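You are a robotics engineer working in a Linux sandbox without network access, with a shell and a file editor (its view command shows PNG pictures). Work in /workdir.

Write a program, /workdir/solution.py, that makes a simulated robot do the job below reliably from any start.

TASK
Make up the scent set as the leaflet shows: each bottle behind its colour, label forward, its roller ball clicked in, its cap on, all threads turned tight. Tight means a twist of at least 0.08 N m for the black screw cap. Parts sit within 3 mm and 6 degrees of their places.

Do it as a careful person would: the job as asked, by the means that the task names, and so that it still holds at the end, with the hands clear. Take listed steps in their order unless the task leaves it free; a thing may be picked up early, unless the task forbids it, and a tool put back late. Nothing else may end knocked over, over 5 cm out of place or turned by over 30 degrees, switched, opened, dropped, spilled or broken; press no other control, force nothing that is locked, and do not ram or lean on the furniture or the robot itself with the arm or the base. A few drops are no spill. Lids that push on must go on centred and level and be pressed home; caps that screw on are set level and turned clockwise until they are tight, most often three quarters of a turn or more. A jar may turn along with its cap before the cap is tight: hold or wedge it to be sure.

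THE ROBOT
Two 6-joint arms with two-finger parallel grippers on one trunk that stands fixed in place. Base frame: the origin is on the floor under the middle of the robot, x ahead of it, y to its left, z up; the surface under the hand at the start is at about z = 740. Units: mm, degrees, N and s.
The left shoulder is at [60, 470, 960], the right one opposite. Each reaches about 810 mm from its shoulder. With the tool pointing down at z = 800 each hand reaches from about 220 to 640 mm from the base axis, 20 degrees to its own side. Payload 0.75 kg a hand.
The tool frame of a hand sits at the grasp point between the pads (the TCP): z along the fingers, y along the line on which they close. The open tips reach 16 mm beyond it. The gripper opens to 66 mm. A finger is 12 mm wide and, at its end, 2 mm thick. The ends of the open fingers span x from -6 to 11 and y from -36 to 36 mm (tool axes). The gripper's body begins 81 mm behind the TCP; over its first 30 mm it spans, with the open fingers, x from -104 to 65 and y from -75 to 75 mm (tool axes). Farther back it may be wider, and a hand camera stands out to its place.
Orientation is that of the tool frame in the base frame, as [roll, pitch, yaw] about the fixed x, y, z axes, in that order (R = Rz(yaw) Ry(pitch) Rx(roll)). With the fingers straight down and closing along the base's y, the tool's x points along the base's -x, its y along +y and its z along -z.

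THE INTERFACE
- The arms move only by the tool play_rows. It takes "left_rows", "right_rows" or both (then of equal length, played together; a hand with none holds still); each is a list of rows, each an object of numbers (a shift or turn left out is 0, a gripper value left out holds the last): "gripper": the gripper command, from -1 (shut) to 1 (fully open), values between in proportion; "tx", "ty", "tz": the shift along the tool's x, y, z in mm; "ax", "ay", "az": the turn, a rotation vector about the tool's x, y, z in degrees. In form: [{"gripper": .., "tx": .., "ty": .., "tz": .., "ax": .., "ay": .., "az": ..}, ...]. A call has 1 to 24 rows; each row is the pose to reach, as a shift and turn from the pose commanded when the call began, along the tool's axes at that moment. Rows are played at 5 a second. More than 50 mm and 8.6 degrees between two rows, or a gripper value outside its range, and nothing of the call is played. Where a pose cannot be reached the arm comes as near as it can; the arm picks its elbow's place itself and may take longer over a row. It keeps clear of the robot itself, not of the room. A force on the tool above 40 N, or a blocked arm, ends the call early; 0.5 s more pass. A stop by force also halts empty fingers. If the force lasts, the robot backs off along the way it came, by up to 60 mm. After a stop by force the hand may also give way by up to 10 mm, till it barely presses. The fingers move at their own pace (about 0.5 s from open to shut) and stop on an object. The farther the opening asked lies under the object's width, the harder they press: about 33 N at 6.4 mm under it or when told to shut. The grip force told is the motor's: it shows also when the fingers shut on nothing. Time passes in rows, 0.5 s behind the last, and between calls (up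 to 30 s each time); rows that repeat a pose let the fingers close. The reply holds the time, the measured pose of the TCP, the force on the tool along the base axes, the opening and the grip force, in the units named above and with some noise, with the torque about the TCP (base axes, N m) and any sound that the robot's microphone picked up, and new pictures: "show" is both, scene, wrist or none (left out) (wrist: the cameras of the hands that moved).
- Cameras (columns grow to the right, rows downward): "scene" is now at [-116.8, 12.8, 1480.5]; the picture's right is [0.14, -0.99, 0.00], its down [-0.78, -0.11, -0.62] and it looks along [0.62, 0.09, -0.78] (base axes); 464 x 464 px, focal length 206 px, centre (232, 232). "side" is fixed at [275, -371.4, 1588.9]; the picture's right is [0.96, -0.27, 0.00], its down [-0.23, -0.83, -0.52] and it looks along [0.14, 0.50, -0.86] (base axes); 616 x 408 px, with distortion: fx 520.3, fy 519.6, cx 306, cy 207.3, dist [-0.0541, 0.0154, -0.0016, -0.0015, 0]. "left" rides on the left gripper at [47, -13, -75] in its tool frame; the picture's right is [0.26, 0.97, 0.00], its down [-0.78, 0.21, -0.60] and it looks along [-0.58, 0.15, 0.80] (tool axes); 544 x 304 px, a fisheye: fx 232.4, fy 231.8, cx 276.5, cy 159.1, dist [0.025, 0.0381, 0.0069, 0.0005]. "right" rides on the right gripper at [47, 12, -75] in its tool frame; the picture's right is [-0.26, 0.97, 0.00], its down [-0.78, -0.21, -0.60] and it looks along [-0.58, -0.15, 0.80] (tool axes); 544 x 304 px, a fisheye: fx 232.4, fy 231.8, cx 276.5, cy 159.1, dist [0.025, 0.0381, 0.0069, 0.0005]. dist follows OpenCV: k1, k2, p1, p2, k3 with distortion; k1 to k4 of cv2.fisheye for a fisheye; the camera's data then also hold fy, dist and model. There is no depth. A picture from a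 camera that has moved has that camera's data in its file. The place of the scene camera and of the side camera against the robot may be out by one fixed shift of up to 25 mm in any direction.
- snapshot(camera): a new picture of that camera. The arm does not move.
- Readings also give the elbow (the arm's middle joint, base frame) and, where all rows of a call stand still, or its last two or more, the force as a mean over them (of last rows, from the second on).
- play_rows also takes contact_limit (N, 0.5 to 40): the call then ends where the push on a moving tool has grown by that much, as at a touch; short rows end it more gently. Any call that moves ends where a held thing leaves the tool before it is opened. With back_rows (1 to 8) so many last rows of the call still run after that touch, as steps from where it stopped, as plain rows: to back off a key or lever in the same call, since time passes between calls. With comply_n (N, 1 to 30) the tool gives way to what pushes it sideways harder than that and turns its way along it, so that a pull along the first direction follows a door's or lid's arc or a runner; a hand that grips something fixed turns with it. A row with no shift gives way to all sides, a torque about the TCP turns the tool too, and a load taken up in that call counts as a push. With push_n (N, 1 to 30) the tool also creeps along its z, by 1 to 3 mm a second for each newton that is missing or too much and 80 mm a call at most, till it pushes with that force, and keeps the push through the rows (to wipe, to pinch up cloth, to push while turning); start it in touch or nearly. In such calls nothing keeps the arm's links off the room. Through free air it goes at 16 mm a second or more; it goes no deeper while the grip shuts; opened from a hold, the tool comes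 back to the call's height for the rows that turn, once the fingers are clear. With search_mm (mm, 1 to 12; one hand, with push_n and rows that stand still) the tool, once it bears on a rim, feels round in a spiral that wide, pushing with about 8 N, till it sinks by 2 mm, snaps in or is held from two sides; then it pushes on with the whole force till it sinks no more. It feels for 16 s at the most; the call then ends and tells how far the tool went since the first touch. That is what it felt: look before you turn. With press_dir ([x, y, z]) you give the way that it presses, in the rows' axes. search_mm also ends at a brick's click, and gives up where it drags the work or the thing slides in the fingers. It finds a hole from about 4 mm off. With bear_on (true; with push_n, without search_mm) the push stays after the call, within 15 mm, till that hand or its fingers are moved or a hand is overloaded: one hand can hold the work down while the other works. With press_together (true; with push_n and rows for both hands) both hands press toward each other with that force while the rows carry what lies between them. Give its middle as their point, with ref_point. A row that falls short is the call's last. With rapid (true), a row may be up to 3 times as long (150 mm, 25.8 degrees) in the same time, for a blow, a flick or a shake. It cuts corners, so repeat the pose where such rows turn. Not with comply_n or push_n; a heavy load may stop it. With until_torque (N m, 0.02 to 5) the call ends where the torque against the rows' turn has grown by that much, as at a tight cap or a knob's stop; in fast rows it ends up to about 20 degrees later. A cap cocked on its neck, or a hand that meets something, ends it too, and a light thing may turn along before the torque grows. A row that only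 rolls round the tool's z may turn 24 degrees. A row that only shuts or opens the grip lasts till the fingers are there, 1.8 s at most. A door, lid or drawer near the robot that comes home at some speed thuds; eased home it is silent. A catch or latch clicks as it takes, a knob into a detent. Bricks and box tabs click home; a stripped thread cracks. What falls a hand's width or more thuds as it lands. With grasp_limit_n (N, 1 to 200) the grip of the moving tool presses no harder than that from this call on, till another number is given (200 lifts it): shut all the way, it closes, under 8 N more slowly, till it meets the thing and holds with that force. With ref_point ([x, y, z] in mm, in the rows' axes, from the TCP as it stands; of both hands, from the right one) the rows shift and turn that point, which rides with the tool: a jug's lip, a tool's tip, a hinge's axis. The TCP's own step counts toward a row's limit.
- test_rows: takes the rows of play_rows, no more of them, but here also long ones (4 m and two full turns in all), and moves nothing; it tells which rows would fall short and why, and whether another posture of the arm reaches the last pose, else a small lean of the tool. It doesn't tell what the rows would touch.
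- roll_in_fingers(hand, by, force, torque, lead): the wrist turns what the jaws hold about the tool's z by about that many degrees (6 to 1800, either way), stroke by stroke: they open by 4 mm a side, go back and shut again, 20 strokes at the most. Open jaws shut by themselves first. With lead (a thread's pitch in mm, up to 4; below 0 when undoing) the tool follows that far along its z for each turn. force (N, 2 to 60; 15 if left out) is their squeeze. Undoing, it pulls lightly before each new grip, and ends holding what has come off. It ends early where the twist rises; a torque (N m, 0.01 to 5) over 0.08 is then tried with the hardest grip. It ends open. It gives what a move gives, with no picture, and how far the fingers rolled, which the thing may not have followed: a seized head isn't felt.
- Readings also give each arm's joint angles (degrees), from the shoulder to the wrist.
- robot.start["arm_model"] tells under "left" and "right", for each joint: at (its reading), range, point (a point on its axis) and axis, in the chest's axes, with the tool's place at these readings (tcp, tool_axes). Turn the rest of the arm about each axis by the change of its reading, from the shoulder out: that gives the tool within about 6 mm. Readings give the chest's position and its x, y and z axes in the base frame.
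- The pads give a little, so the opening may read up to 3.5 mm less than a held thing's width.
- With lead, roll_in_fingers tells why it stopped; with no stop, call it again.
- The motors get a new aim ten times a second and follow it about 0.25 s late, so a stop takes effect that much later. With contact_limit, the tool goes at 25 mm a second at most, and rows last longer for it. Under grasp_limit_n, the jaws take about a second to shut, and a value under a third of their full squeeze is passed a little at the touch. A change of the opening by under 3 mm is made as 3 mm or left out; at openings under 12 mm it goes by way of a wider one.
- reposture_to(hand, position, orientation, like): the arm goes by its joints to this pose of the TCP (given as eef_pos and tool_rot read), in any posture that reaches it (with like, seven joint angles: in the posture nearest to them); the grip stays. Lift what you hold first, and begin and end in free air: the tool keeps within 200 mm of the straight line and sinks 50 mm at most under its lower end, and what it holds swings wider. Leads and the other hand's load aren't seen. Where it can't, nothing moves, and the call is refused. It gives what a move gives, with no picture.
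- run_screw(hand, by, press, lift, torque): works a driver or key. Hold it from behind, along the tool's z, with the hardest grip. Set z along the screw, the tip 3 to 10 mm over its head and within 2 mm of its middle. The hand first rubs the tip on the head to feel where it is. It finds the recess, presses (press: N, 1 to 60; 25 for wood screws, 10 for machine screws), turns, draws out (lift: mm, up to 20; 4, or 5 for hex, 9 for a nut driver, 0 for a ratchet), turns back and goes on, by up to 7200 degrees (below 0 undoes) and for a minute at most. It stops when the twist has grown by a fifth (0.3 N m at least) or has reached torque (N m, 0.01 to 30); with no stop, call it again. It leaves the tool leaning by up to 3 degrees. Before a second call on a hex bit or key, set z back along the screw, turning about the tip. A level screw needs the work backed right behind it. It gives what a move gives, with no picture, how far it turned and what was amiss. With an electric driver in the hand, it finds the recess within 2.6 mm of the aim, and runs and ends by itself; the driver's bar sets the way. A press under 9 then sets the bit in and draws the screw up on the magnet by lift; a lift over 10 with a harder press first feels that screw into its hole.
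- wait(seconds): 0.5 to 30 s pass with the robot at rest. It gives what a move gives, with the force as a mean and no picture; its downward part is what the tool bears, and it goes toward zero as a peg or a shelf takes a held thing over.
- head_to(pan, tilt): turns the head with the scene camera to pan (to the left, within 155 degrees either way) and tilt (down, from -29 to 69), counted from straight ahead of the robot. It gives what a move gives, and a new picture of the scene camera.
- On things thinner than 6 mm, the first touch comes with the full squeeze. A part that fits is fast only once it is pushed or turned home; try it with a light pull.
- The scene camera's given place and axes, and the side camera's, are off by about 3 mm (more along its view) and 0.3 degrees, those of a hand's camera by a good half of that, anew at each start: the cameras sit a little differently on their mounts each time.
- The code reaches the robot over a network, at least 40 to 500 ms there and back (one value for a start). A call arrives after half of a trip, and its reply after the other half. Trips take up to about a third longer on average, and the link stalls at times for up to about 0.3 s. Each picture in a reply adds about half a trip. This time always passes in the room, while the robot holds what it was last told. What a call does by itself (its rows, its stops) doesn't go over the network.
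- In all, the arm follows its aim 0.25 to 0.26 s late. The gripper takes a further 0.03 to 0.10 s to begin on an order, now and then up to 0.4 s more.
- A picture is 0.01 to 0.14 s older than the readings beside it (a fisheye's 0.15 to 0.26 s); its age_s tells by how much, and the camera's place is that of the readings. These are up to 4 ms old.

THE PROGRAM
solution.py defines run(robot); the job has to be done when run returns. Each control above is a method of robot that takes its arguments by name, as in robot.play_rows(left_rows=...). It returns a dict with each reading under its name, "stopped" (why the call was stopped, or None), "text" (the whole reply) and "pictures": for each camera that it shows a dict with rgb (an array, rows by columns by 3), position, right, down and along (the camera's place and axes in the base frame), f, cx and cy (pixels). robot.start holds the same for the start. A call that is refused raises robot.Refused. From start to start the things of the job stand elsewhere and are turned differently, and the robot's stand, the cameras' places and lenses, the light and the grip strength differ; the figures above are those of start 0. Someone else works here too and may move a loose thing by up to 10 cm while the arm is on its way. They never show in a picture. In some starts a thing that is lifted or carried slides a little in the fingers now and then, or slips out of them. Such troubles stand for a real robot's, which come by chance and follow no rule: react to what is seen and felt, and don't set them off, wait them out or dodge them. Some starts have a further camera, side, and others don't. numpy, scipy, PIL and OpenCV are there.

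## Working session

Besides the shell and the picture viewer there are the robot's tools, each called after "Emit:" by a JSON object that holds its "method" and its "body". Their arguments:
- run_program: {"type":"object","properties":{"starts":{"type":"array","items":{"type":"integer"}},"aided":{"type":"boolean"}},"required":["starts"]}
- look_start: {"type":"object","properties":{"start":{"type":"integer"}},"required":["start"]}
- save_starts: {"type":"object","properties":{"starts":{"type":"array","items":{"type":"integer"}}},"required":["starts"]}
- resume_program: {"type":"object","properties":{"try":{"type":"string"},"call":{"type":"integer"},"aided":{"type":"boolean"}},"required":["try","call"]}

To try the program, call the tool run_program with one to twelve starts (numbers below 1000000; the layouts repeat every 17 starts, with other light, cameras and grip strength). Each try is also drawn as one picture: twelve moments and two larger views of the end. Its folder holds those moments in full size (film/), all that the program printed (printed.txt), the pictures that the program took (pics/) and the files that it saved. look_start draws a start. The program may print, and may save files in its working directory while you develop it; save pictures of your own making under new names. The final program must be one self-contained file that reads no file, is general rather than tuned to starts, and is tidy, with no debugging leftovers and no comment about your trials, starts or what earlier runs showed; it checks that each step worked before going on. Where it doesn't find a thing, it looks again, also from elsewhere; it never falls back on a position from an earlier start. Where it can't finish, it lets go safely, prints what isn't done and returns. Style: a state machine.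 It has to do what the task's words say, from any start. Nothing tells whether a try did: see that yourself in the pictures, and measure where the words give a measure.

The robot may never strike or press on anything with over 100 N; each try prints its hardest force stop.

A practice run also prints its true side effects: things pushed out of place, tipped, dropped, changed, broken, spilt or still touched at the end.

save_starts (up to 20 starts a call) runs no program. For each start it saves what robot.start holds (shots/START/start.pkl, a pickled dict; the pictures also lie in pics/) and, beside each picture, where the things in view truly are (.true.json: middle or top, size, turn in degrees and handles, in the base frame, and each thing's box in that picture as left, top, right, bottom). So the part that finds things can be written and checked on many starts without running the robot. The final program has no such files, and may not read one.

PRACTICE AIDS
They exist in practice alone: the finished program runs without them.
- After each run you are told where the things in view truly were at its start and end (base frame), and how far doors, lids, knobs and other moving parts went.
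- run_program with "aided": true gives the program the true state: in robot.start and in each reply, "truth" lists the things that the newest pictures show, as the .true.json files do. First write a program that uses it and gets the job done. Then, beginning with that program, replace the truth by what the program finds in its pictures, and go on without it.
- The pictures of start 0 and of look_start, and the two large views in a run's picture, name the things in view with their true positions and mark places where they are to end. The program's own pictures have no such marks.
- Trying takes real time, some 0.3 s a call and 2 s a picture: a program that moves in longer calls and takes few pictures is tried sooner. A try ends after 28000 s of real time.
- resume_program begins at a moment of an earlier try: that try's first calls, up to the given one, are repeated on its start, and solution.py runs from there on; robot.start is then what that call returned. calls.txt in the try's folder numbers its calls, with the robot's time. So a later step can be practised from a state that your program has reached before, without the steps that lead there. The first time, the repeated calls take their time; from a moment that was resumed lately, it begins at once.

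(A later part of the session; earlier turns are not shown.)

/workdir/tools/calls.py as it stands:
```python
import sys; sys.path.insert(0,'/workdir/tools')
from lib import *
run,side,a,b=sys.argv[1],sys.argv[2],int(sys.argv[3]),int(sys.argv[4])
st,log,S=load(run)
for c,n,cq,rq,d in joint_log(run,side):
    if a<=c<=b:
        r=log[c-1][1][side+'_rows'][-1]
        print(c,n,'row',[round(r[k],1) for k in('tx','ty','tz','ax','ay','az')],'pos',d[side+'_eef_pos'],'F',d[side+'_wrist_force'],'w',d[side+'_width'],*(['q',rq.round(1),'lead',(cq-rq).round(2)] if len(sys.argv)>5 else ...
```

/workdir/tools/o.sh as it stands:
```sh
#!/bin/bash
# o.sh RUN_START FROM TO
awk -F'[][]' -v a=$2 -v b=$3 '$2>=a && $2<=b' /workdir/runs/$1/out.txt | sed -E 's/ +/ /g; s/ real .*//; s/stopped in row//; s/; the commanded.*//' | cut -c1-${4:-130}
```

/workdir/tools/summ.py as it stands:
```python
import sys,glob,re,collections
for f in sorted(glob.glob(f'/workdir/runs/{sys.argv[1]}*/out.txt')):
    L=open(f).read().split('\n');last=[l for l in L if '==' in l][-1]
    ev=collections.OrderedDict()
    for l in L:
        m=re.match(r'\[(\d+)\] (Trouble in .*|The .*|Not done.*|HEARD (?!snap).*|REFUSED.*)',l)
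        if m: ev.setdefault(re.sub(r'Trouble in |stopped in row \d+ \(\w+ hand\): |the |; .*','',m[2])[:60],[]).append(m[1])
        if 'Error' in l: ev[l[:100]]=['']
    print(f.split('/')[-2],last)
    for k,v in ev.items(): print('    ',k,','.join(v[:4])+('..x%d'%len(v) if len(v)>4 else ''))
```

Emit:
{"method": "run_program", "body": {"starts": [189,191,193,196,201,202], "aided": true}}

```text
start 189: the program ran to its end; ended at 966 s after 548 calls; force stops 0; side effects: none; picture: runs/028_start189/film.png
truly, at the start (base frame, mm): marble tester block middle [500.0, 104.0, 769.0], turned -15.0 degrees; pink scent bottle middle [490.0, 292.0, 790.0], turned -96.0 degrees; green scent bottle middle [582.0, 219.0, 790.0], turned -84.0 degrees; purple scent bottle middle [493.0, 230.0, 790.0], turned -119.0 degrees; orange scent bottle middle [580.0, 294.0, 790.0], turned -93.0 degrees; roller ball middle [478.0, -138.0, 768.0], turned -89.0 degrees; black screw cap middle [470.0, -204.0, 769.0], turned -89.0 degrees; roller ball middle [522.0, -138.0, 768.0], turned -89.0 degrees; black screw cap middle [520.0, -215.0, 769.0], turned -89.0 degrees; roller ball middle [566.0, -137.0, 768.0], turned -89.0 degrees; black screw cap middle [570.0, -202.0, 769.0], turned -89.0 degrees; roller ball middle [610.0, -136.0, 768.0], turned -89.0 degrees; black screw cap middle [620.0, -213.0, 769.0], turned -89.0 degrees; blue work board middle [540.0, 43.0, 752.0], turned -89.0 degrees; scent set leaflet middle [759.0, 9.0, 873.0], turned -86.0 degrees
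truly, at the end (base frame, mm): marble tester block middle [270.0, -26.0, 757.0], turned -89.0 degrees; pink scent bottle middle [278.0, 56.0, 787.0], turned -92.0 degrees; green scent bottle middle [278.0, 1.0, 787.0], turned -91.0 degrees; purple scent bottle middle [279.0, -54.0, 787.0], turned -91.0 degrees; orange scent bottle middle [280.0, -109.0, 788.0], turned -92.0 degrees; roller ball middle [278.0, 56.0, 829.0], turned 13.0 degrees; black screw cap middle [278.0, 56.0, 829.0], turned 132.0 degrees; roller ball middle [278.0, 1.0, 829.0], turned 31.0 degrees; black screw cap middle [278.0, 1.0, 829.0], turned 164.0 degrees; roller ball middle [279.0, -54.0, 829.0], turned 165.0 degrees; black screw cap middle [279.0, -54.0, 829.0], turned 120.0 degrees; roller ball middle [280.0, -109.0, 829.0], turned 136.0 degrees; black screw cap middle [280.0, -109.0, 829.0], turned 178.0 degrees; towel middle [711.0, 482.0, 766.0], its own corners [[719.0, 390.0, 743.0], [773.0, 478.0, 743.0], [762.0, 596.0, 743.0], [660.0, 404.0, 773.0]], 20% lying open

start 191: the program ran to its end; ended at 1029 s after 576 calls; force stops 0; side effects: none; picture: runs/028_start191/film.png
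truly, at the start (base frame, mm): marble tester block middle [399.0, 129.0, 769.0], turned 166.0 degrees; pink scent bottle middle [400.0, 340.0, 790.0], turned -92.0 degrees; green scent bottle middle [497.0, 274.0, 790.0], turned -80.0 degrees; purple scent bottle middle [396.0, 247.0, 790.0], turned 171.0 degrees; orange scent bottle middle [490.0, 348.0, 790.0], turned -89.0 degrees; roller ball middle [419.0, -90.0, 768.0], turned -85.0 degrees; black screw cap middle [407.0, -158.0, 765.0], turned 68.0 degrees; roller ball middle [463.0, -86.0, 768.0], turned -85.0 degrees; black screw cap middle [472.0, -178.0, 766.0], turned 131.0 degrees; roller ball middle [507.0, -82.0, 768.0], turned -85.0 degrees; black screw cap middle [516.0, -146.0, 769.0], turned -85.0 degrees; roller ball middle [550.0, -78.0, 768.0], turned -85.0 degrees; black screw cap middle [567.0, -154.0, 769.0], turned -85.0 degrees; blue work board middle [468.0, 95.0, 752.0], turned -85.0 degrees; scent set leaflet middle [697.0, 131.0, 873.0], turned -81.0 degrees; towel middle [607.0, 546.0, 766.0], its own corners [[621.0, 454.0, 743.0], [669.0, 547.0, 743.0], [649.0, 663.0, 743.0], [561.0, 464.0, 773.0]], 20% lying open
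truly, at the end (base frame, mm): marble tester block middle [264.0, -22.0, 757.0], turned 94.0 degrees; pink scent bottle middle [260.0, -104.0, 787.0], turned 91.0 degrees; green scent bottle middle [257.0, -50.0, 787.0], turned 91.0 degrees; purple scent bottle middle [253.0, 5.0, 787.0], turned 91.0 degrees; orange scent bottle middle [250.0, 60.0, 787.0], turned 91.0 degrees; roller ball middle [260.0, -104.0, 829.0], turned 170.0 degrees; black screw cap middle [257.0, -50.0, 829.0], turned -66.0 degrees; roller ball middle [257.0, -50.0, 829.0], turned 156.0 degrees; black screw cap middle [260.0, -104.0, 829.0], turned -160.0 degrees; roller ball middle [253.0, 5.0, 829.0], turned -131.0 degrees; black screw cap middle [253.0, 5.0, 829.0], turned 140.0 degrees; roller ball middle [250.0, 60.0, 829.0], turned -7.0 degrees; black screw cap middle [250.0, 60.0, 829.0], turned 142.0 degrees; towel middle [607.0, 546.0, 766.0], its own corners [[621.0, 454.0, 743.0], [669.0, 547.0, 743.0], [649.0, 663.0, 743.0], [561.0, 464.0, 773.0]], 20% lying open

start 193: the program ran to its end; ended at 1045 s after 591 calls; force stops 0; side effects: none; picture: runs/028_start193/film.png
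truly, at the start (base frame, mm): marble tester block middle [462.0, 129.0, 770.0], turned 72.0 degrees; pink scent bottle middle [407.0, 361.0, 790.0], turned -91.0 degrees; green scent bottle middle [504.0, 297.0, 790.0], turned -79.0 degrees; purple scent bottle middle [415.0, 287.0, 790.0], turned -75.0 degrees; orange scent bottle middle [496.0, 371.0, 790.0], turned -88.0 degrees; roller ball middle [432.0, -68.0, 768.0], turned -84.0 degrees; black screw cap middle [431.0, -153.0, 765.0], turned -122.0 degrees; roller ball middle [476.0, -64.0, 768.0], turned -84.0 degrees; black screw cap middle [484.0, -159.0, 765.0], turned 80.0 degrees; roller ball middle [520.0, -59.0, 768.0], turned -84.0 degrees; black screw cap middle [530.0, -123.0, 769.0], turned -84.0 degrees; roller ball middle [564.0, -54.0, 768.0], turned -84.0 degrees; black screw cap middle [581.0, -130.0, 769.0], turned -84.0 degrees; blue work board middle [479.0, 118.0, 752.0], turned -84.0 degrees; scent set leaflet middle [706.0, 162.0, 873.0], turned -89.0 degrees
truly, at the end (base frame, mm): marble tester block middle [279.0, -21.0, 757.0], turned 91.0 degrees; pink scent bottle middle [271.0, -104.0, 787.0], turned 88.0 degrees; green scent bottle middle [271.0, -49.0, 787.0], turned 88.0 degrees; purple scent bottle middle [270.0, 6.0, 787.0], turned 88.0 degrees; orange scent bottle middle [269.0, 61.0, 788.0], turned 88.0 degrees; roller ball middle [271.0, -104.0, 829.0], turned 156.0 degrees; black screw cap middle [271.0, -104.0, 829.0], turned -152.0 degrees; roller ball middle [271.0, -49.0, 829.0], turned 137.0 degrees; black screw cap middle [271.0, -49.0, 829.0], turned -19.0 degrees; roller ball middle [270.0, 6.0, 829.0], turned -116.0 degrees; black screw cap middle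 [270.0, 6.0, 829.0], turned 140.0 degrees; roller ball middle [269.0, 61.0, 829.0], turned -11.0 degrees; black screw cap middle [269.0, 61.0, 829.0], turned 139.0 degrees; towel middle [610.0, 571.0, 766.0], its own corners [[626.0, 479.0, 743.0], [672.0, 572.0, 743.0], [650.0, 688.0, 743.0], [566.0, 488.0, 773.0]], 20% lying open; blue work board middle [478.0, 118.0, 752.0], turned -84.0 degrees

start 196: the program ran to its end; ended at 1052 s after 583 calls; force stops 0; side effects: none; picture: runs/028_start196/film.png
truly, at the start (base frame, mm): marble tester block middle [422.0, 7.0, 769.0], turned -5.0 degrees; pink scent bottle middle [381.0, 345.0, 790.0], turned -91.0 degrees; green scent bottle middle [478.0, 280.0, 790.0], turned -79.0 degrees; purple scent bottle middle [389.0, 271.0, 790.0], turned -75.0 degrees; orange scent bottle middle [469.0, 370.0, 790.0], turned -116.0 degrees; roller ball middle [403.0, -85.0, 768.0], turned -84.0 degrees; black screw cap middle [383.0, -155.0, 765.0], turned -171.0 degrees; roller ball middle [447.0, -80.0, 768.0], turned -84.0 degrees; black screw cap middle [452.0, -157.0, 769.0], turned -84.0 degrees; roller ball middle [491.0, -76.0, 768.0], turned -84.0 degrees; black screw cap middle [501.0, -140.0, 769.0], turned -84.0 degrees; roller ball middle [535.0, -71.0, 768.0], turned -84.0 degrees; black screw cap middle [551.0, -147.0, 769.0], turned -84.0 degrees; blue work board middle [451.0, 101.0, 752.0], turned -84.0 degrees; yellow t-shirt middle [718.0, -340.0, 778.0], its own corners (two of the hem, then the upper outer ends) [[799.0, -323.0, 745.0], [729.0, -342.0, 745.0], [664.0, -242.0, 745.0], [783.0, -407.0, 745.0]], the middle of its top edge [631.0, -324.0, 747.0], 20% lying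 open; scent set leaflet middle [691.0, 106.0, 873.0], turned -81.0 degrees
truly, at the end (base frame, mm): marble tester block middle [264.0, -23.0, 757.0], turned 84.0 degrees; pink scent bottle middle [246.0, -104.0, 787.0], turned 81.0 degrees; green scent bottle middle [252.0, -49.0, 787.0], turned 81.0 degrees; purple scent bottle middle [258.0, 6.0, 787.0], turned 81.0 degrees; orange scent bottle middle [264.0, 60.0, 787.0], turned 81.0 degrees; roller ball middle [246.0, -104.0, 829.0], turned 176.0 degrees; black screw cap middle [246.0, -104.0, 829.0], turned -114.0 degrees; roller ball middle [252.0, -49.0, 829.0], turned 165.0 degrees; black screw cap middle [252.0, -49.0, 829.0], turned 164.0 degrees; roller ball middle [258.0, 6.0, 829.0], turned -125.0 degrees; black screw cap middle [258.0, 6.0, 829.0], turned 133.0 degrees; roller ball middle [264.0, 60.0, 829.0], turned -6.0 degrees; black screw cap middle [264.0, 60.0, 829.0], turned 148.0 degrees; towel middle [586.0, 553.0, 766.0], its own corners [[601.0, 461.0, 743.0], [648.0, 554.0, 743.0], [627.0, 670.0, 743.0], [541.0, 470.0, 773.0]], 20% lying open; blue work board middle [449.0, 100.0, 752.0], turned -85.0 degrees

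start 201: the program ran to its end; ended at 1140 s after 590 calls; force stops 0; side effects: none; picture: runs/028_start201/film.png
truly, at the start (base frame, mm): marble tester block middle [396.0, 85.0, 769.0], turned -130.0 degrees; pink scent bottle middle [418.0, 311.0, 790.0], turned -93.0 degrees; green scent bottle middle [519.0, 241.0, 790.0], turned -85.0 degrees; purple scent bottle middle [417.0, 236.0, 790.0], turned 41.0 degrees; orange scent bottle middle [504.0, 322.0, 790.0], turned -158.0 degrees; roller ball middle [394.0, -83.0, 761.0], turned 141.0 degrees; black screw cap middle [396.0, -178.0, 769.0], turned -90.0 degrees; roller ball middle [450.0, -113.0, 768.0], turned -90.0 degrees; black screw cap middle [446.0, -190.0, 769.0], turned -90.0 degrees; roller ball middle [494.0, -114.0, 768.0], turned -90.0 degrees; black screw cap middle [496.0, -179.0, 769.0], turned -90.0 degrees; roller ball middle [538.0, -114.0, 768.0], turned -90.0 degrees; black screw cap middle [546.0, -191.0, 769.0], turned -90.0 degrees; blue work board middle [473.0, 66.0, 752.0], turned -90.0 degrees; scent set leaflet middle [698.0, 42.0, 873.0], turned -95.0 degrees
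truly, at the end (base frame, mm): marble tester block middle [269.0, -22.0, 757.0], turned -91.0 degrees; pink scent bottle middle [279.0, 60.0, 787.0], turned -93.0 degrees; green scent bottle middle [278.0, 5.0, 787.0], turned -93.0 degrees; purple scent bottle middle [278.0, -50.0, 787.0], turned -93.0 degrees; orange scent bottle middle [277.0, -105.0, 787.0], turned -94.0 degrees; roller ball middle [279.0, 60.0, 829.0], turned -122.0 degrees; black screw cap middle [279.0, 60.0, 829.0], turned 162.0 degrees; roller ball middle [278.0, 5.0, 829.0], turned 72.0 degrees; black screw cap middle [278.0, 5.0, 829.0], turned 161.0 degrees; roller ball middle [278.0, -50.0, 829.0], turned 176.0 degrees; black screw cap middle [278.0, -50.0, 829.0], turned 176.0 degrees; roller ball middle [277.0, -105.0, 829.0], turned 160.0 degrees; black screw cap middle [277.0, -105.0, 829.0], turned -3.0 degrees; towel middle [654.0, 502.0, 766.0], its own corners [[660.0, 409.0, 743.0], [716.0, 496.0, 743.0], [708.0, 614.0, 743.0], [601.0, 424.0, 773.0]], 20% lying open; yellow t-shirt middle [691.0, -400.0, 778.0], its own corners (two of the hem, then the upper outer ends) [[774.0, -392.0, 745.0], [703.0, -404.0, 745.0], [648.0, -297.0, 745.0], [749.0, -474.0, 745.0]], the middle of its top edge [607.0, -375.0, 747.0], 20% lying open; white washing tub middle [695.0, -390.0, 775.0], turned 90.0 degrees

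start 202: the program ran to its end; ended at 1044 s after 622 calls; force stops 1, the hardest at 40 N; side effects: none; picture: runs/028_start202/film.png
truly, at the start (base frame, mm): marble tester block middle [365.0, 122.0, 768.0], turned -59.0 degrees; pink scent bottle middle [394.0, 374.0, 790.0], turned -91.0 degrees; green scent bottle middle [492.0, 310.0, 790.0], turned -79.0 degrees; purple scent bottle middle [402.0, 299.0, 790.0], turned -75.0 degrees; orange scent bottle middle [483.0, 384.0, 790.0], turned -88.0 degrees; roller ball middle [421.0, -56.0, 768.0], turned -84.0 degrees; black screw cap middle [419.0, -121.0, 769.0], turned -84.0 degrees; roller ball middle [465.0, -51.0, 768.0], turned -84.0 degrees; black screw cap middle [470.0, -128.0, 769.0], turned -84.0 degrees; roller ball middle [509.0, -46.0, 768.0], turned -84.0 degrees; black screw cap middle [519.0, -110.0, 769.0], turned -84.0 degrees; roller ball middle [552.0, -41.0, 768.0], turned -84.0 degrees; black screw cap middle [586.0, -134.0, 765.0], turned -105.0 degrees; blue work board middle [467.0, 131.0, 752.0], turned -84.0 degrees; scent set leaflet middle [686.0, 182.0, 873.0], turned -85.0 degrees
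truly, at the end (base frame, mm): marble tester block middle [258.0, -17.0, 757.0], turned -88.0 degrees; pink scent bottle middle [264.0, 66.0, 787.0], turned -89.0 degrees; green scent bottle middle [266.0, 11.0, 787.0], turned -90.0 degrees; purple scent bottle middle [268.0, -44.0, 787.0], turned -90.0 degrees; orange scent bottle middle [270.0, -99.0, 787.0], turned -91.0 degrees; roller ball middle [264.0, 66.0, 829.0], turned 10.0 degrees; black screw cap middle [266.0, 11.0, 829.0], turned -175.0 degrees; roller ball middle [266.0, 11.0, 829.0], turned 20.0 degrees; black screw cap middle [268.0, -44.0, 829.0], turned 171.0 degrees; roller ball middle [268.0, -44.0, 829.0], turned 60.0 degrees; black screw cap middle [270.0, -99.0, 829.0], turned 126.0 degrees; roller ball middle [270.0, -99.0, 829.0], turned 149.0 degrees; black screw cap middle [264.0, 66.0, 829.0], turned 90.0 degrees; towel middle [596.0, 584.0, 766.0], its own corners [[612.0, 493.0, 743.0], [658.0, 586.0, 743.0], [636.0, 702.0, 743.0], [552.0, 501.0, 773.0]], 20% lying open; blue work board middle [466.0, 131.0, 752.0], turned -84.0 degrees
```

```bash
cd /workdir && python3 tools/summ.py 028 | cut -c1-220 | head -80; grep -h "lowered" runs/028_*/out.txt | cut -c1-100 | head -40
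```

```text
028_start189 [547] == finish orange t=961 real 1762 cpu 23
     The cap is not where it was. 428
028_start191 [575] == finish orange t=1024 real 1864 cpu 23
028_start193 [590] == finish orange t=1040 real 1863 cpu 23
028_start196 [582] == finish orange t=1047 real 1920 cpu 22
     The block was not drawn all way: left arm fell short: out of 75
028_start201 [589] == finish orange t=1134 real 1964 cpu 25
028_start202 [621] == finish orange t=1039 real 1847 cpu 25
     The block was not drawn all way: left arm fell short: force  102
     click_roller: roller ball has not clicked in 333,378
[318]   lowered [ 0.73 -0.57  1.6 ] 5.1 11
[385]   lowered [0.38 0.5  2.73] 3.8 2
[445]   lowered [ 0.4  -0.86  3.03] 4.5 11
[504]   lowered [0.6  0.7  3.93] 4.4 26
[359]   lowered [ 1.04 -0.15  1.26] 4.3 13
[414]   lowered [ 0.56 -0.06  3.63] 4.4 1
[473]   lowered [0.37 0.13 3.34] 4.8 14
[532]   lowered [0.98 1.24 3.55] 4.5 24
[378]   lowered [0.55 0.33 4.27] 5.2 12
[433]   lowered [ 0.09 -0.43  2.94] 4.5 1
[488]   lowered [ 0.41 -0.01  2.52] 2.0 14
[546]   lowered [ 1.41 -0.19  2.65] 4.0 25
[347]   lowered [-0.25 -0.19  3.61] 4.8 1
[411]   lowered [-0.78 -1.69  3.32] 5.3 0
[474]   lowered [-0.35 -1.85  0.35] 4.6 13
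[537]   lowered [-0.75 -0.02  0.33] 2.7 25
[368]   lowered [ 0.24 -0.78  3.91] 5.2 13
[428]   lowered [0.81 0.38 3.9 ] 3.6 1
[485]   lowered [ 0.95 -0.24  3.99] 4.6 1
[546]   lowered [-0.12  1.69  1.35] 3.8 11
[406]   lowered [-0.11 -0.87  2.51] 4.1 12
[467]   lowered [-0.23 -2.06 -0.08] 1.8 2
[522]   lowered [-0.08 -0.33  3.33] 4.4 2
[578]   lowered [ 1.98 -0.15  1.43] 4.5 12
```

View /workdir/runs/028_start201/film.png

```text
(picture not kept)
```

```bash
cd /workdir && tools/o.sh 028_start202 312 392 | cut -c1-150 | head -90; tools/o.sh 028_start189 424 445 | cut -c1-150 | head -20
```

```text
[313] held 0.75 0.75 [ 0.11 -0.04 -0.04 -0. -0.21 0. ]
[314] dipped [-2.38 -1.93 -7.58] 6.6 25
[317] == click_roller purple t=529
[319] block 0.97 [0.21 0.21 0.21 0. 0. 0.13]
[319] stack roller ball 0.9 [-0.26 -0.73 -0.99]
[322] took 14.6 [-0.19 0.12 26.37] [62.45 33.18 84.16 1.21 63.75 44.58]
[323] press [0.04 0.13 0.01] 5.8 
[324] press [ 0.16 0.19 -0.07] 16.0 
[325] press [0.16 0.08 0.03] 20.2 
[326] press [ 0.16 0.08 -0.07] 24.8 
[327] press [ 0.16 0.08 -0.07] 28.1 
[328] press [ 0.11 0.07 -0.06] 31.9 
[329] press [ 0.11 0.07 -0.06] 35.3 
[333] block 0.97 [-0.24 0.34 0.46 0. 0. 0.01]
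[333] stack roller ball 0.85 [-0.07 0.47 -0.13]
[333] Trouble in click_roller: the roller ball has not clicked in
[333] == recover purple t=546
[334] == choose purple t=548
[334] == click_roller purple t=548
[336] block 0.97 [ 0.1 0.12 0.04 0. 0. -0.02]
[336] stack roller ball 0.67 [-0.8 0.01 3.27]
[339] took 14.3 [ 0.82 -0.04 25.2 ] [ 62.8 32.72 84.21 1. 63.5 -44.78]
[340] press [ 0.09 0.13 -0.2 ] 6.3 
[341] press [ 0.2 0.2 -0.4] 11.5 
[342] press [ 0.2 0.4 -0.4] 20.0 
[343] HEARD snap
[343] press [ 0.19 -0.83 -2.61] 20.4 snap
[347] block 0.9 [-0.01 0.53 0.32 0. -0. -0.01]
[347] stack roller ball 0.69 [-1.01 -0.19 -1.08]
[347] == choose purple t=563
[347] == fetch orange t=563
[349] see roller ball 1.0 [-1.08 -0.05 -0.27 0. -0. -0. ]
[354] took roller ball right 14.6 [-5.71 0.01 25.26] [-4.49 -0. 25.33]
[355] == insert orange t=574
[357] held 0.81 0.81 [-0.81 0.01 -0.15 -0.06 0.37 0. ]
[357] block 0.99 [-0.4 -0.97 -0.33 0. 0. 0.06]
[357] stack orange bottle 1.0 [-0.79 -0.42 -0. ]
[359] held 0.86 0.86 [ 0.03 0.04 0.06 -0.03 0.38 -0.03]
[360] dipped [-0.07 -0.56 -8.11] 7.9 24
[363] == click_roller orange t=587
[365] block 0.96 [ 0.3 0.27 0.07 0. 0. -0.02]
[365] stack roller ball 0.9 [-0.24 -0.43 -0.47]
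[368] took 15.2 [-0.16 0.21 25.25] [59.02 25.69 97.47 0.97 58.26 44.9 ]
[369] press [-0.3 0.71 0.1 ] 6.9 
[370] press [-0.2 0.81 -0. ] 15.2 
[371] press [ 0.09 1.04 -0.1 ] 21.1 
[372] press [ 0.09 1.04 -0.1 ] 25.7 
[373] press [ 0.09 0.94 -0.2 ] 29.9 
[374] press [0.62 1.26 0.01] 35.0 
[378] block 0.96 [ 0.06 0.13 0.1 0. 0. -0.06]
[378] stack roller ball 1.0 [-0.18 -0.98 -0.81]
[378] Trouble in click_roller: the roller ball has not clicked in
[378] == recover orange t=604
[379] == choose orange t=605
[379] == click_roller orange t=605
[381] block 0.99 [-0.22 -0.03 -0.16 0. -0. 0.02]
[381] stack roller ball 0.69 [-1.01 0.02 0.28]
[384] took 14.3 [ 1.62 0.01 25.75] [ 59.35 25.05 98.28 1.11 56.85 -44.26]
[385] press [-0. 0.1 -0.2] 6.2 
[386] press [ 0.3 0.1 -0.4] 13.8 
[387] press [ 0.63 0.42 -0.59] 21.4 
[388] HEARD snap
[388] press [ 0.83 0.22 -1.29] 24.7 snap
[392] block 0.97 [ 0.29 0.18 0.08 0. -0. 0.05]
[392] stack roller ball 0.72 [-1.02 0.03 -0.57]
[392] == choose orange t=620
[392] == fetch pink t=620
[426] block 0.98 [-0.02 -0.36 -0.17 0. 0. -0.1 ]
[426] stack cap 0.71 [-1.35 -0.85 0.09]
[426] == choose green t=726
[426] == fetch purple t=726
[428] see cap 0.0 None
[428] The cap is not where it was.
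[428] == find purple t=732
[434] found cap [ 555.13 -221.17 768.53] 0 [ 0. -3.]
[434] == choose purple t=746
[434] == fetch purple t=746
[436] see cap 1.0 [ 1.2 0.61 -0.79 0. -0. -0. ]
[439] took cap right 23.8 [ 4.3 0.03 30.47] [ 4.74 -0. 30.61]
[440] == insert purple t=757
[442] held 0.96 0.96 [ 0.39 -0.37 -0.14 0.01 -0.19 -0.16]
[442] block 0.94 [ 0.97 1.84 0.44 0. -0. 0.18]
[442] stack roller ball 0.75 [-1.7 -1.16 -0. ]
[444] held 1.0 1.0 [ 0. -0.02 -0.06 -0.09 -0.08 -0.05]
[445] lowered [ 0.4 -0.86 3.03] 4.5 11
```

```bash
cd /workdir && tools/o.sh 028_start202 70 106 | cut -c1-170 | head -40; tools/o.sh 028_start191 355 400 | cut -c1-130 | head -50
```

```text
[72] held 1.0 1.0 [0.61 0.05 1.23 0.02 1.34 0.06]
[74] held 0.92 0.92 [-0.43 -0.13 0.85 0.05 -0.64 0.05]
[78] == choose None t=147
[78] == slide_block None t=147
[82] block 0.99 [-0.84 -0.95 0.44 -0. -0. 0.07]
[87] drag 1 18 [356.89 112.46 -61.83] 784.67 17.45 4.52 0.92 [ 0.12 -0.1 -0.13]
[89] drag 3 18 [333.16 101.67 -65.33] 782.99 24.83 4.54 0.95 [-0.68 0.71 -0.38]
[91] drag 5 18 [334.73 102.68 -65.33] 781.24 0.19 6.54 0.94 [-0.84 0.97 -0.53]
[93] drag 5 18 [300.15 87.82 -70.42] 781.41 37.79 4.94 0.94 [-1.37 0.8 -0.07]
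[95] drag 8 18 [292.44 75.77 -74.27] 776.36 15.57 5.66 0.88 [ 0.58 -3.54 -0.36]
[97] drag 9 18 [290.07 63.04 -75.89] 773.95 14.44 6.18 0.91 [ 0.5 -3.52 -0.25]
[99] drag 11 18 [284.25 41.26 -78.76] 774.21 22.98 6.43 0.94 [ 0.44 -2.41 0.13]
[101] drag 13 18 [276.69 17.94 -82.86] 773.95 24.06 6.52 0.89 [-0.02 -1.7 -0.14]
[102] STOPPED play_rows  4 (left hand): the force on the tool passed its limit at 40 N (the readings are from after the stop)
[102] The block was not drawn all the way: the left arm fell short:  4 (left hand): the force on the tool passed its limit at 40 N
[355] held 0.98 0.98 [ 0.01 -0.51 -0.2 0.24 -0.28 0.34]
[355] block 0.93 [-0.07 -0.9 -0.12 0. 0. 0.27]
[355] stack roller ball 1.0 [ 0.18 -0.47 -0. ]
[357] held 1.0 1.0 [-0.17 -0.2 -0.11 0.39 -0.52 0.24]
[359] lowered [ 1.04 -0.15 1.26] 4.3 13
[362] == screw_cap pink t=604
[365] block 0.97 [ 0.28 -0.03 -0.15 0. -0. -0.27]
[365] stack cap 0.84 [-0.28 -0.47 7.85]
[368] took 23.4 [ 0.22 -0.04 31.28] [ 61.5 21.51 102.61 -0.92 55.65 -159.78]
[375] == screw_cap pink t=638
[377] block 0.97 [ 0.45 -0.08 -0.25 0. -0. -0.01]
[377] stack cap 0.84 [-1.03 -0.12 4.12]
[380] took 23.8 [ 1.03 -0.04 30.89] [ 61.45 21.94 102.91 -0.84 55.1 -160.35]
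[387] == screw_cap pink t=665
[389] block 0.97 [-0.77 -0.25 -0.18 0. -0. 0.06]
[389] stack cap 0.76 [-1.04 -0.28 2.45]
[392] took 23.8 [ 0.75 -0.11 30.19] [ 61.62 22.46 102.63 -0.93 55.3 -160.13]
[395] STOPPED play_rows  13 (right hand): the torque grew by the amount asked
[396] twist 38.62 0.26 23.0
[397] twist 36.25 0.43 23.4
```

```bash
cd /workdir && python3 tools/calls.py 028_start202 left 84 106 q | cut -c1-200 | head -30; python3 tools/calls.py 028_start196 left 62 78 q | cut -c1-200 | head -20; cat parts/60_plan.py
```

```text
84 4 row [-1.8, -0.8, 20.0, 0.1, -0.3, -0.2] pos [375.4, 137.4, 791.3] F [-1.1, 0.5, 3.7] w 36.9 q [47.7 33.6 94.7 -3.5 49.6 86.2] lead [ 0.05  0.56  0.55 -0.27 -0.79  0.31]
85 2 row [0.2, -2.7, -5.5, 0.4, 0.2, 0.0] pos [375.5, 137.5, 791.0] F [-7.0, 8.3, -0.1] w 25.4 q [47.7 33.6 94.8 -3.5 49.4 86.1] lead [ 0.07  0.07  0.07  0.02 -0.15  0.15]
86 4 row [38.3, 3.6, -1.8, -0.0, 1.6, 4.9] pos [360.9, 129.1, 789.4] F [8.1, -0.8, 0.6] w 25.4 q [49.4 33.4 95.6 -2.6 49.1 84.5] lead [ 2.48 -0.51  0.81  0.95 -0.25 -0.13]
88 5 row [22.4, 3.0, 1.0, -1.0, 0.9, 3.9] pos [339.4, 118.0, 787.4] F [7.0, -0.7, 0.0] w 25.4 q [52.  33.3 96.3 -1.4 49.4 82.6] lead [ 2.37 -0.38  0.49  0.72  0.26 -0.33]
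90 5 row [24.6, 3.2, 8.7, -1.3, 0.8, 3.9] pos [339.1, 118.3, 787.5] F [12.6, 5.0, 8.1] w 25.4 q [52.1 33.2 96.4 -1.5 49.3 82.6] lead [ 5.15  0.67  0.72  1.63  0.44 -1.84]
92 5 row [9.1, -1.2, 0.0, 0.1, 0.8, 0.3] pos [305.7, 102.3, 781.1] F [5.1, 0.7, 0.1] w 25.7 q [56.2 33.8 96.9  0.1 49.8 80.4] lead [1.83 0.13 0.2  1.12 0.08 0.16]
94 4 row [19.6, -17.9, 2.0, 1.0, -0.0, 5.2] pos [297.5, 89.3, 776.5] F [-3.2, 16.8, 6.8] w 25.4 q [57.9 35.5 94.6  0.3 50.8 78.5] lead [ 2.81  0.27 -0.77  1.11 -0.69 -0.54]
96 4 row [7.1, -10.8, 2.0, 0.2, 0.4, 1.6] pos [293.2, 75.5, 774.1] F [-2.8, 16.7, 3.9] w 25.7 q [59.3 37.2 92.   0.4 51.8 77.7] lead [ 2.44  0.15 -0.66  1.46 -0.76 -0.69]
98 5 row [14.7, -20.3, 2.2, 0.3, 1.4, 2.9] pos [287.3, 52.7, 770.4] F [-1.8, 14.9, -0.2] w 25.7 q [60.7 40.4 86.6  2.2 54.4 75.2] lead [ 2.65 -0.21 -0.43  1.4  -1.03 -0.35]
100 5 row [10.7, -20.3, 4.2, -0.2, 0.7, 3.9] pos [280.7, 29.3, 768.7] F [-2.5, 17.2, 4.0] w 25.7 q [62.4 43.4 80.8  2.9 57.1 72.7] lead [ 2.42  0.15 -0.75  1.29 -0.87 -0.47]
102 4 row [10.3, -21.0, 2.6, -0.0, 1.0, 3.4] pos [280.7, 9.7, 768.8] F [6.4, -17.6, 0.6] w 25.4 q [63.  46.6 74.4  4.  60.6 70.7] lead [0. 0. 0. 0. 0. 0.]
103 2 row [0.4, -0.1, 1.3, 0.1, -0.0, -0.0] pos [280.7, 9.7, 768.8] F [7.1, -14.5, 1.5] w 25.4 q [63.  46.6 74.4  4.  60.6 70.7] lead [ 0.04  0.05  0.18  0.03 -0.35  0.02]
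104 2 row [0.0, 0.0, 0.0, 0.0, 0.0, 0.0] pos [280.7, 9.5, 768.9] F [5.9, -10.9, -0.1] w 39.1 q [63.  46.6 74.5  4.1 60.5 71. ] lead [ 0.05  0.1   0.1  -0.02 -0.21 -0.25]
105 5 row [3.6, -1.4, -50.4, 0.6, 0.0, 0.1] pos [278.0, 14.0, 805.2] F [1.4, -1.3, -7.5] w 39.4 q [63.  42.7 74.2  4.1 65.8 71.2] lead [ 0.06 -1.17 -0.54  0.05 -0.11 -0.22]
106 11 row [23.9, 20.7, -119.0, 0.7, 0.2, 72.0] pos [261.7, 30.2, 927.6] F [0.9, -3.4, -6.3] w 66.0 q [63.6 29.2 73.6  4.3 79.4  1. ] lead [ 0.23 -0.86 -0.66  0.15  0.   -0.29]
63 4 row [4.9, -22.3, -0.9, -1.7, -0.2, -8.7] pos [366.1, 11.9, 787.4] F [14.4, -9.5, -0.4] w 25.5 q [56.1 41.8 81.5  0.6 40.5 -5.7] lead [ 3.   -0.81  1.38  0.9  -0.57  1.91]
65 4 row [8.3, -18.2, -1.3, -1.8, 0.2, -8.3] pos [344.9, 10.1, 785.5] F [11.0, -7.2, -0.6] w 25.8 q [59.1 40.5 84.6 -3.9 38.9  9.3] lead [ 2.84 -0.64  0.74  1.33  0.04  0.93]
67 4 row [7.7, -14.6, -0.3, -2.1, 0.1, -8.3] pos [319.6, 3.9, 781.9] F [6.6, -2.6, 0.3] w 26.2 q [62.7 40.3 85.6 -7.6 39.5 23.4] lead [ 1.94 -0.75  0.62  0.83 -0.31  1.16]
69 4 row [9.2, -18.3, 6.8, -3.5, 0.0, -12.9] pos [306.3, -2.8, 781.2] F [4.3, 6.9, 6.2] w 26.0 q [ 65.9  41.   84.5 -13.8  41.9  42. ] lead [ 2.32  0.4  -0.01  1.37 -0.25  3.23]
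71 4 row [12.1, -16.1, -1.7, -1.9, 0.3, -8.1] pos [288.8, -10.8, 779.8] F [1.0, 15.3, 5.4] w 26.0 q [ 68.6  42.   82.8 -15.5  44.6  54.2] lead [ 2.51  0.42 -0.1   1.03 -0.02  3.24]
73 4 row [10.6, -10.8, -1.1, -2.2, 0.1, -8.6] pos [268.0, -16.8, 772.7] F [-0.3, 16.0, 2.2] w 25.5 q [ 71.6  43.9  80.5 -16.9  48.3  67.3] lead [ 1.78 -0.06 -0.36  1.04 -0.09  1.65]
75 4 row [20.6, -16.4, -0.2, -3.1, 0.1, -12.1] pos [266.0, -17.5, 772.7] F [-0.7, 18.3, 2.9] w 25.5 q [ 71.9  44.1  80.1 -17.1  49.   68.6] lead [ 4.76  2.7  -4.97  0.56  4.99 15.7 ]
76 2 row [1.1, -0.3, -0.9, 0.3, 0.1, 0.2] pos [265.7, -17.7, 772.7] F [3.0, 4.7, 6.3] w 25.5 q [ 71.9  44.1  80.  -17.   49.1  68.6] lead [ 4.82  2.4  -4.48  0.57  4.44 15.54]
77 2 row [0.2, -0.3, -0.1, -0.0, 0.1, -0.1] pos [264.1, -21.3, 773.0] F [3.0, 0.9, 1.7] w 39.7 q [ 72.   44.2  79.8 -16.6  48.4  68.9] lead [ 4.7   2.43 -4.5   0.29  5.25 15.23]
78 5 row [0.2, -3.6, -48.5, 0.9, -0.0, -0.4] pos [236.2, -26.2, 812.0] F [3.9, -15.5, -6.3] w 39.3 q [ 74.8  39.2  80.7 -14.7  52.5  69.8] lead [ 3.18  1.85 -4.74 -0.66  5.27 14.41]
# ---------------------------------------------------------------- planning

PINCH = np.array([1.0, 0, 13])  # the point of the tool at which the pads bear
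AXIAL_PINCH = np.array([0.4, 0, 13])  # the same for a part that is to turn about the wrist's axis
STROKE = 320.0  # how far the wrist rolls in one go
HOVER = 45.0  # how far back the tool stands for a look at what it is about to take
FINGER_GAP = 6.0

FINGER_POINTS = np.vstack([np.linspace(corners[:2], corners[2:], 5).reshape(-1, 3) for piece, count in zip(FINGER, (14, 4))
                           for corners in np.linspace(piece[:4], piece[-4:], count)])
PALM_POINTS = np.vstack([[[x, y, -76] for x in np.linspace(-108, 69, 13) for y in np.linspace(-79, 79, 11)],
                         box(44, 70, -68, -66) + X * 47, box(177, 158, -135, -111) - X * 19.5, ring(60, -200, 8)])

BEAM = Solid(pose(), 392, 1400, 0, 826)  # the part of its own body that the robot keeps the hands away from

# grip: the tool's pose in the part's axes; target: the part's next pose; gap: between the part and each open finger;
# skew: how far the closing fingers turn a lying part
Move = namedtuple("Move", "cost arm grip target gap skew", defaults=[FINGER_GAP, 0.0])


def parking(arm):
    return tool_down([330, 440 * arm.sign, 990], 0)


def hand_points(opening):
    finger = FINGER_POINTS + Y * opening / 2
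    return np.vstack([finger, finger * [1, -1, 1], PALM_POINTS])


def gap_to(solids, points):
    """The least distance of the points from the solids, as far as it is under 40 mm."""
    low, high = points.min(0) - 40, points.max(0) + 40
    near = [s for s in solids if np.all((s.centre + s.radius > low) & (s.centre - s.radius < high))]
    return min([40.0] + [float(s.distance(points).min()) for s in near])


class Planner:
    """Chooses the arm, the grip and the way."""

    def __init__(self, bench, arms):
        self.bench, self.arms = bench, arms

    def surfaces(self, block=True):
        """What the fingertips may come close to."""
        board = self.bench.board
        solids = [Solid(pose(Z * TABLE_Z), 3000, 3000, -500, 0), Solid(board, BOARD_DEPTH, BOARD_LENGTH, -BOARD_HEIGHT, 0),
                  Solid(board @ RACK_ON_BOARD, RACK_LENGTH, RACK_WIDTH, 0, RACK_HEIGHT)]
        return solids + [Solid(self.bench.block, BLOCK_LENGTH, BLOCK_WIDTH, -BLOCK_HEIGHT, 0)] * block

    def things(self, without=()):
        """What the hand has to keep well away from: the parts, the leaflet that leans behind the board, and the robot."""
        leaflet = Solid(self.bench.board @ pose([125, 0, -BOARD_HEIGHT], rot(Y * 20)), 30, 500, 0, 300)
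        return [solid for part in self.bench.parts if part not in without for solid in part.solids()] + [leaflet, BEAM]

    def rate(self, arm, tool, opening, surfaces, things):
        """What it costs to bring the open hand to this pose and away again; infinite where that cannot be done."""
        hand = hand_points(opening)
        points = apply(tool, hand)
        if gap_to(surfaces, points) < 1.2:
            return np.inf
        q = arm.solve(tool)
        if q is None or any(arm.within_range(arm.refine(T, q)) is None for T in (backed(tool, HOVER), shifted(tool, Z * 35))):
            return np.inf
        gap = gap_to(things, np.vstack([points] + [apply(backed(tool, back), hand) for back in (HOVER / 2, HOVER)]))
        if gap < 2.5:
            return np.inf
        return 6 / gap + 3 * ramp(q[2], 80, 33) ** 2 + ramp(q[4], 35, 20) + abs(q[3]) / 90 + (q[5] / 200) ** 2

    # parts

    def plan(self, part, goal=None, below=()):
        """The next move that takes a part to its goal on the parts below: straight there, or else to a better spot.

        With no goal, the part is only to be stood up. Returns None if no hand can take it.
        """
        lying = part.tilt > 45 and part.kind.round
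        for gap, skew in itertools.product((FINGER_GAP, 3.0), (0, 15, -15, 28, -28) if lying else (0,)):
            move = self._next_move(part, part.skewed(skew), goal, list(below), gap)
            if move:
                return move._replace(gap=gap, skew=skew)
        return None

    def _next_move(self, part, start, goal, below, gap):
        kind, rated = part.kind, {}
        surfaces, things = self.surfaces(), self.things([part] + below)

        def rate(arm, tool):
            key = (arm.side, tool.round(2).tobytes())
            if key not in rated:
                rated[key] = self.rate(arm, tool, 2 * (kind.radius + gap), surfaces, things)
            return rated[key]

        def to_goal(T):
            return self._best_move(kind, T, [] if goal is None else [goal], kind.steepest, rate)

        move = to_goal(start)
        if move or not self._best_move(kind, start, [start], 144, rate):
            return move
        for spot in self._free_spots(part):
            standing = [spun(self.bench.rest_pose(kind, spot), yaw) for yaw in range(0, 360, 360 if kind.round else 30)]
            standing = [T for T in standing if goal is None or to_goal(T)]
            move = self._best_move(kind, start, standing, 144, rate)
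            if move is None:
                lying = [self.bench.rest_pose(kind, spot, heading) for heading in range(0, 360, 45)]
                lying = [T for T in lying if self._best_move(kind, T, standing[:3], 144, rate)]
                move = self._best_move(kind, start, lying, 144, rate, any_face=True)
            if move:
                break
        return move

    def _best_move(self, kind, T, targets, steepest, rate, any_face=False):
        """The cheapest way to take a part from the pose T to one of the targets, or None."""
        best = Move(np.inf, None, None, None)
        for (base, grip), arm in itertools.product(self._grips(kind, steepest), self.arms):
            if base >= best.cost or not targets or not self._spins(kind, targets[0], grip, 90):
                continue
            picks = [(rate(arm, spun(T, spin) @ grip), spin) for spin in self._spins(kind, T, grip, 15 if kind.round else 90)]
            for cost, spin in sorted(picks)[:1 if kind.round else 4]:
                for target in targets if base + cost < best.cost else ():
                    for again in self._spins(kind, target, grip, 15 if kind.round else 90) if kind.round or any_face else [spin]:
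                        total = base + cost + rate(arm, spun(target, again) @ grip)
                        if total < best.cost:
                            best = Move(total, arm, spun(np.eye(4), spin) @ grip, spun(target, again - spin))
        return best if best.arm else None

    @staticmethod
    def _grips(kind, steepest):
        """The grips on a part with their costs, the cheapest first. A roller ball is aimed best when seen along its axis."""
        grips = []
        for lean, (rank, height) in itertools.product(range(-steepest, steepest + 1, 12), enumerate(kind.pinches)):
            awry = 2 * abs(lean + 12) if kind is ROLLER and steepest < 90 else min(abs(lean), abs(abs(lean) - 90))
            grips.append((0.04 * awry + 0.3 * rank, tool_down(Z * height, 0, lean) @ pose(-PINCH)))
        return sorted(grips, key=lambda item: item[0])

    @staticmethod
    def _spins(kind, T, grip, step):
        """The turns of a grip about the part's axis at which the fingers close level and point well downwards."""
        tools = {spin: spun(T, spin) @ grip for spin in range(0, 360, step if abs(T[2, 2]) > 0.7 else 90)}
        return [spin for spin, tool in tools.items() if abs(tool[2, 1]) < 0.35 and tool[2, 2] < -0.6]

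    def upright_move(self, part, stack, arms, roll):
        """The first of these arms that can take a part in its place from straight above, with its wrist at this roll."""
        surfaces, things = self.surfaces(), self.things(stack)
        for arm, spin in itertools.product(arms, (0, 180)):
            q = arm.solve(spun(part.T, spin) @ tool_down(Z * part.kind.pinches[0], 0) @ pose(-PINCH))
            if q is not None:
                tool = arm.forward(q - arm.clockwise * (arm.clockwise @ q - roll))
                grip = tool_down(Z * part.kind.pinches[0], heading_of(-(inverse(part.T) @ tool)[:3, 0])) @ pose(-AXIAL_PINCH)
                if self.rate(arm, part.T @ grip, 2 * (part.kind.radius + FINGER_GAP), surfaces, things) < np.inf:
                    return Move(0, arm, grip, part.T)
        return None

    def move_aside(self, arm, part, in_hand):
        """A move that stands or lays the held part on a free spot, in the grip that it has; or None."""
        surfaces, things, grip = self.surfaces(), self.things(), inverse(in_hand)
        lying = angle_between((arm.T @ in_hand)[:3, 2], Z) > 45
        for spot in self._free_spots(part):
            poses = [rot(Z * yaw) for yaw in range(0, 360, 30)]
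            now = arm.T @ in_hand
            level = rot(np.cross(now[:3, 2], now[:3, 2] * [1, 1, 0] if lying else Z) / RAD) @ now[:3, :3]
            middle = self.bench.ground(spot)[0] + (part.kind.radius if lying else part.kind.height / 2)
            targets = [pose([*spot[:2], middle], R @ level) @ pose(-Z * part.kind.height / 2) for R in poses]
            costs = [self.rate(arm, T @ grip, 2 * (part.kind.radius + FINGER_GAP), surfaces, things) for T in targets]
            if min(costs) < np.inf:
                return Move(min(costs), arm, grip, targets[int(np.argmin(costs))])
        return None

    def _free_spots(self, part):
        """Level places with room around them, where a part can be set down to be taken anew."""
        board = self.bench.board
        spots = [np.array([x, y, TABLE_Z]) for x in (250, 290) for y in (-300, -230, 170, 240)]
        spots += [apply(board, [x, y, 0]) for x in (-65, -20) for y in range(-120, 121, 40)]
        solids = self.things([part]) + self.surfaces()[2:]
        spots = [spot for spot in spots if gap_to(solids, spot[None] + Z * 5) >= 40 and norm((spot - part.middle)[:2]) > 30]
        return sorted(spots, key=lambda spot: norm(spot - part.middle) + 150 * (spot[2] > TABLE_Z + 1))[:8]

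    # travel

    def route(self, arm, goal, body, step):
        """Joint paths up, across and down to the goal, as low as the hand and its load stay clear."""
        end = arm.solve(goal)
        if end is None:
            end = arm.within_range(arm.refine(goal, arm.q), slack=9)
        if end is None:
            raise Trouble(f"the {arm.side} arm cannot reach a pose")
        solids = self.surfaces() + self.things()
        for level in np.arange(min(arm.p[2], goal[2, 3]), 1100, 12):
            first, last = self._raised(arm, arm.q, level), self._raised(arm, end, level)
            across = arm.sweep(first, last, step)
            postures = np.linspace([first] + across[:-1], across, 2, endpoint=False).reshape(-1, 6).tolist() + [last]
            if all(gap_to(solids, apply(arm.forward(q), body)) > 9 for q in postures):
                break
        up = arm.line(arm.forward(first)) if level > arm.p[2] + 1 else []
        down = arm.line(goal, start=last) if level > goal[2, 3] + 1 else []
        return up, across, down

    @staticmethod
    def _raised(arm, q, level):
        """The posture with the tool lifted to a level, and drawn towards the shoulder if it reaches no higher."""
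        T = arm.forward(q)
        inward = unit((arm.shoulder - T[:3, 3]) * [1, 1, 0])
        for drawn in (0, 4, 8, 16, 32, -16, -32) if level > T[2, 3] else ():
            raised = arm.within_range(arm.refine(shifted(T, Z * (level - T[2, 3]) + inward * drawn), q), slack=4)
            if raised is not None:
                return raised
        return q

    def viewpoint(self, arm, point, offset, heading, lean=0.0):
        """A tool pose that has the point at this offset in the tool's axes, leaning outwards as far as reach asks; or None."""
        outward = np.cross(unit((point - arm.shoulder) * [1, 1, 0]), Z)
        solids = self.surfaces() + self.things()
        for extra in sorted(range(-20, 51, 5), key=abs):
            R = rot(outward * extra) @ tool_down(point, heading, lean)[:3, :3]
            T = pose(point - R @ offset, R)
            if arm.solve(T) is not None and gap_to(solids, apply(T, hand_points(arm.opening))) > 10:
                return T
        return None

    # the block

    def block_is_handy(self):
        """Whether the block lies flat where the right hand can stand upright over every pocket."""
        block = self.bench.block
        tops = [apply(block, POCKETS[colour] + Z * 110) for colour in COLOURS]
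        corners = apply(inverse(self.bench.board), BLOCK.corners(block)[0])
        return (angle_between(block[:3, 2], Z) < 2.5 and corners[:, 0].max() < -BOARD_DEPTH / 2 - 2
                and all(norm((top - self.arms[1].shoulder)[:2]) < 580 and norm((top - self.arms[0].shoulder)[:2]) < 650
                        for top in tops))

    def block_path(self):
        """Places (x, y, yaw) along which the block can slide to the bare table in front of the board."""
        block = self.bench.block
        start = np.array([*block[:2, 3], heading_of(block[:3, 0])])
        solids = self.things(self.bench.placed)[:-1] + self.surfaces()[2:3]
        outline = rectangle(-Z * 28, X * BLOCK_LENGTH / 2, Y * BLOCK_WIDTH / 2, 7.0, 0.0)[0]

        def places(a, b):
            return np.linspace(a, b, int(norm((b - a) * [1, 1, 2]) / 12) + 2)[1:]

        def cost(path):
            points = [apply(upright([x, y, self.bench.board[2, 3] + BLOCK_HEIGHT], yaw), outline) for x, y, yaw in path]
            gaps = np.array([min(gap_to(solids, P), P[:, 0].min() - 165) for P in points])
            return len(path) + np.sum(np.maximum(35 - gaps, 0) ** 3) / 1500

        paths = []
        for turn in (wrap(90 - start[2]), wrap(-90 - start[2])):
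            end = np.array([*WORKPLACE, start[2] + turn])
            for dx, dy, share in itertools.product((0, -40, -80, -120), (-80, -40, 0, 40), (-0.2, 0, 0.5, 1)):
                via = start + [dx, dy, share * turn]
                paths.append(np.vstack([places(start, via), places(via, end)]))
        return min(sorted(paths, key=len)[:80], key=cost)

    def block_grip(self, path):
        """The arm, the grip on a wall between or beside the pockets, that wall's thickness, and how much of the path it serves."""
        block, things, best = self.bench.block, self.things(self.bench.placed), (np.inf, None)
        walls = [([x, 9], 90, 25) for x in (0, -55, 55)] + [([x, -21], 0, 30) for x in (-27.5, 27.5, -82.5, 82.5)]
        for arm, (site, heading, thickness), flip, lean in itertools.product(self.arms, walls, (0, 180), (0, 15, -15, 30, -30)):
            tip = np.r_[site, -13] + direction(heading + flip) * (2.8 + 0.24 * lean)
            grip = tool_down(tip, heading + flip, lean) @ pose(-Z * 16)
            cost = self.rate(arm, block @ grip, thickness + 2 * FINGER_GAP, self.surfaces(block=False), self.things())
            q, served = arm.solve(block @ grip), 0
            for x, y, yaw in path if cost < np.inf else ():
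                tool = upright([x, y, block[2, 3]], yaw) @ grip
                q = arm.within_range(arm.refine(tool, q))
                if q is None or gap_to(things, apply(tool, hand_points(thickness))) < 5:
                    break
                served += 1
            cost += norm(site) / 30 + abs(lean) / 20 + 8 * (1 - served / len(path)) + 2 * (served < len(path))
            if served >= min(3, len(path)) and cost < best[0]:
                best = (cost, (arm, grip, thickness, path[:served]))
        return best[1]
```

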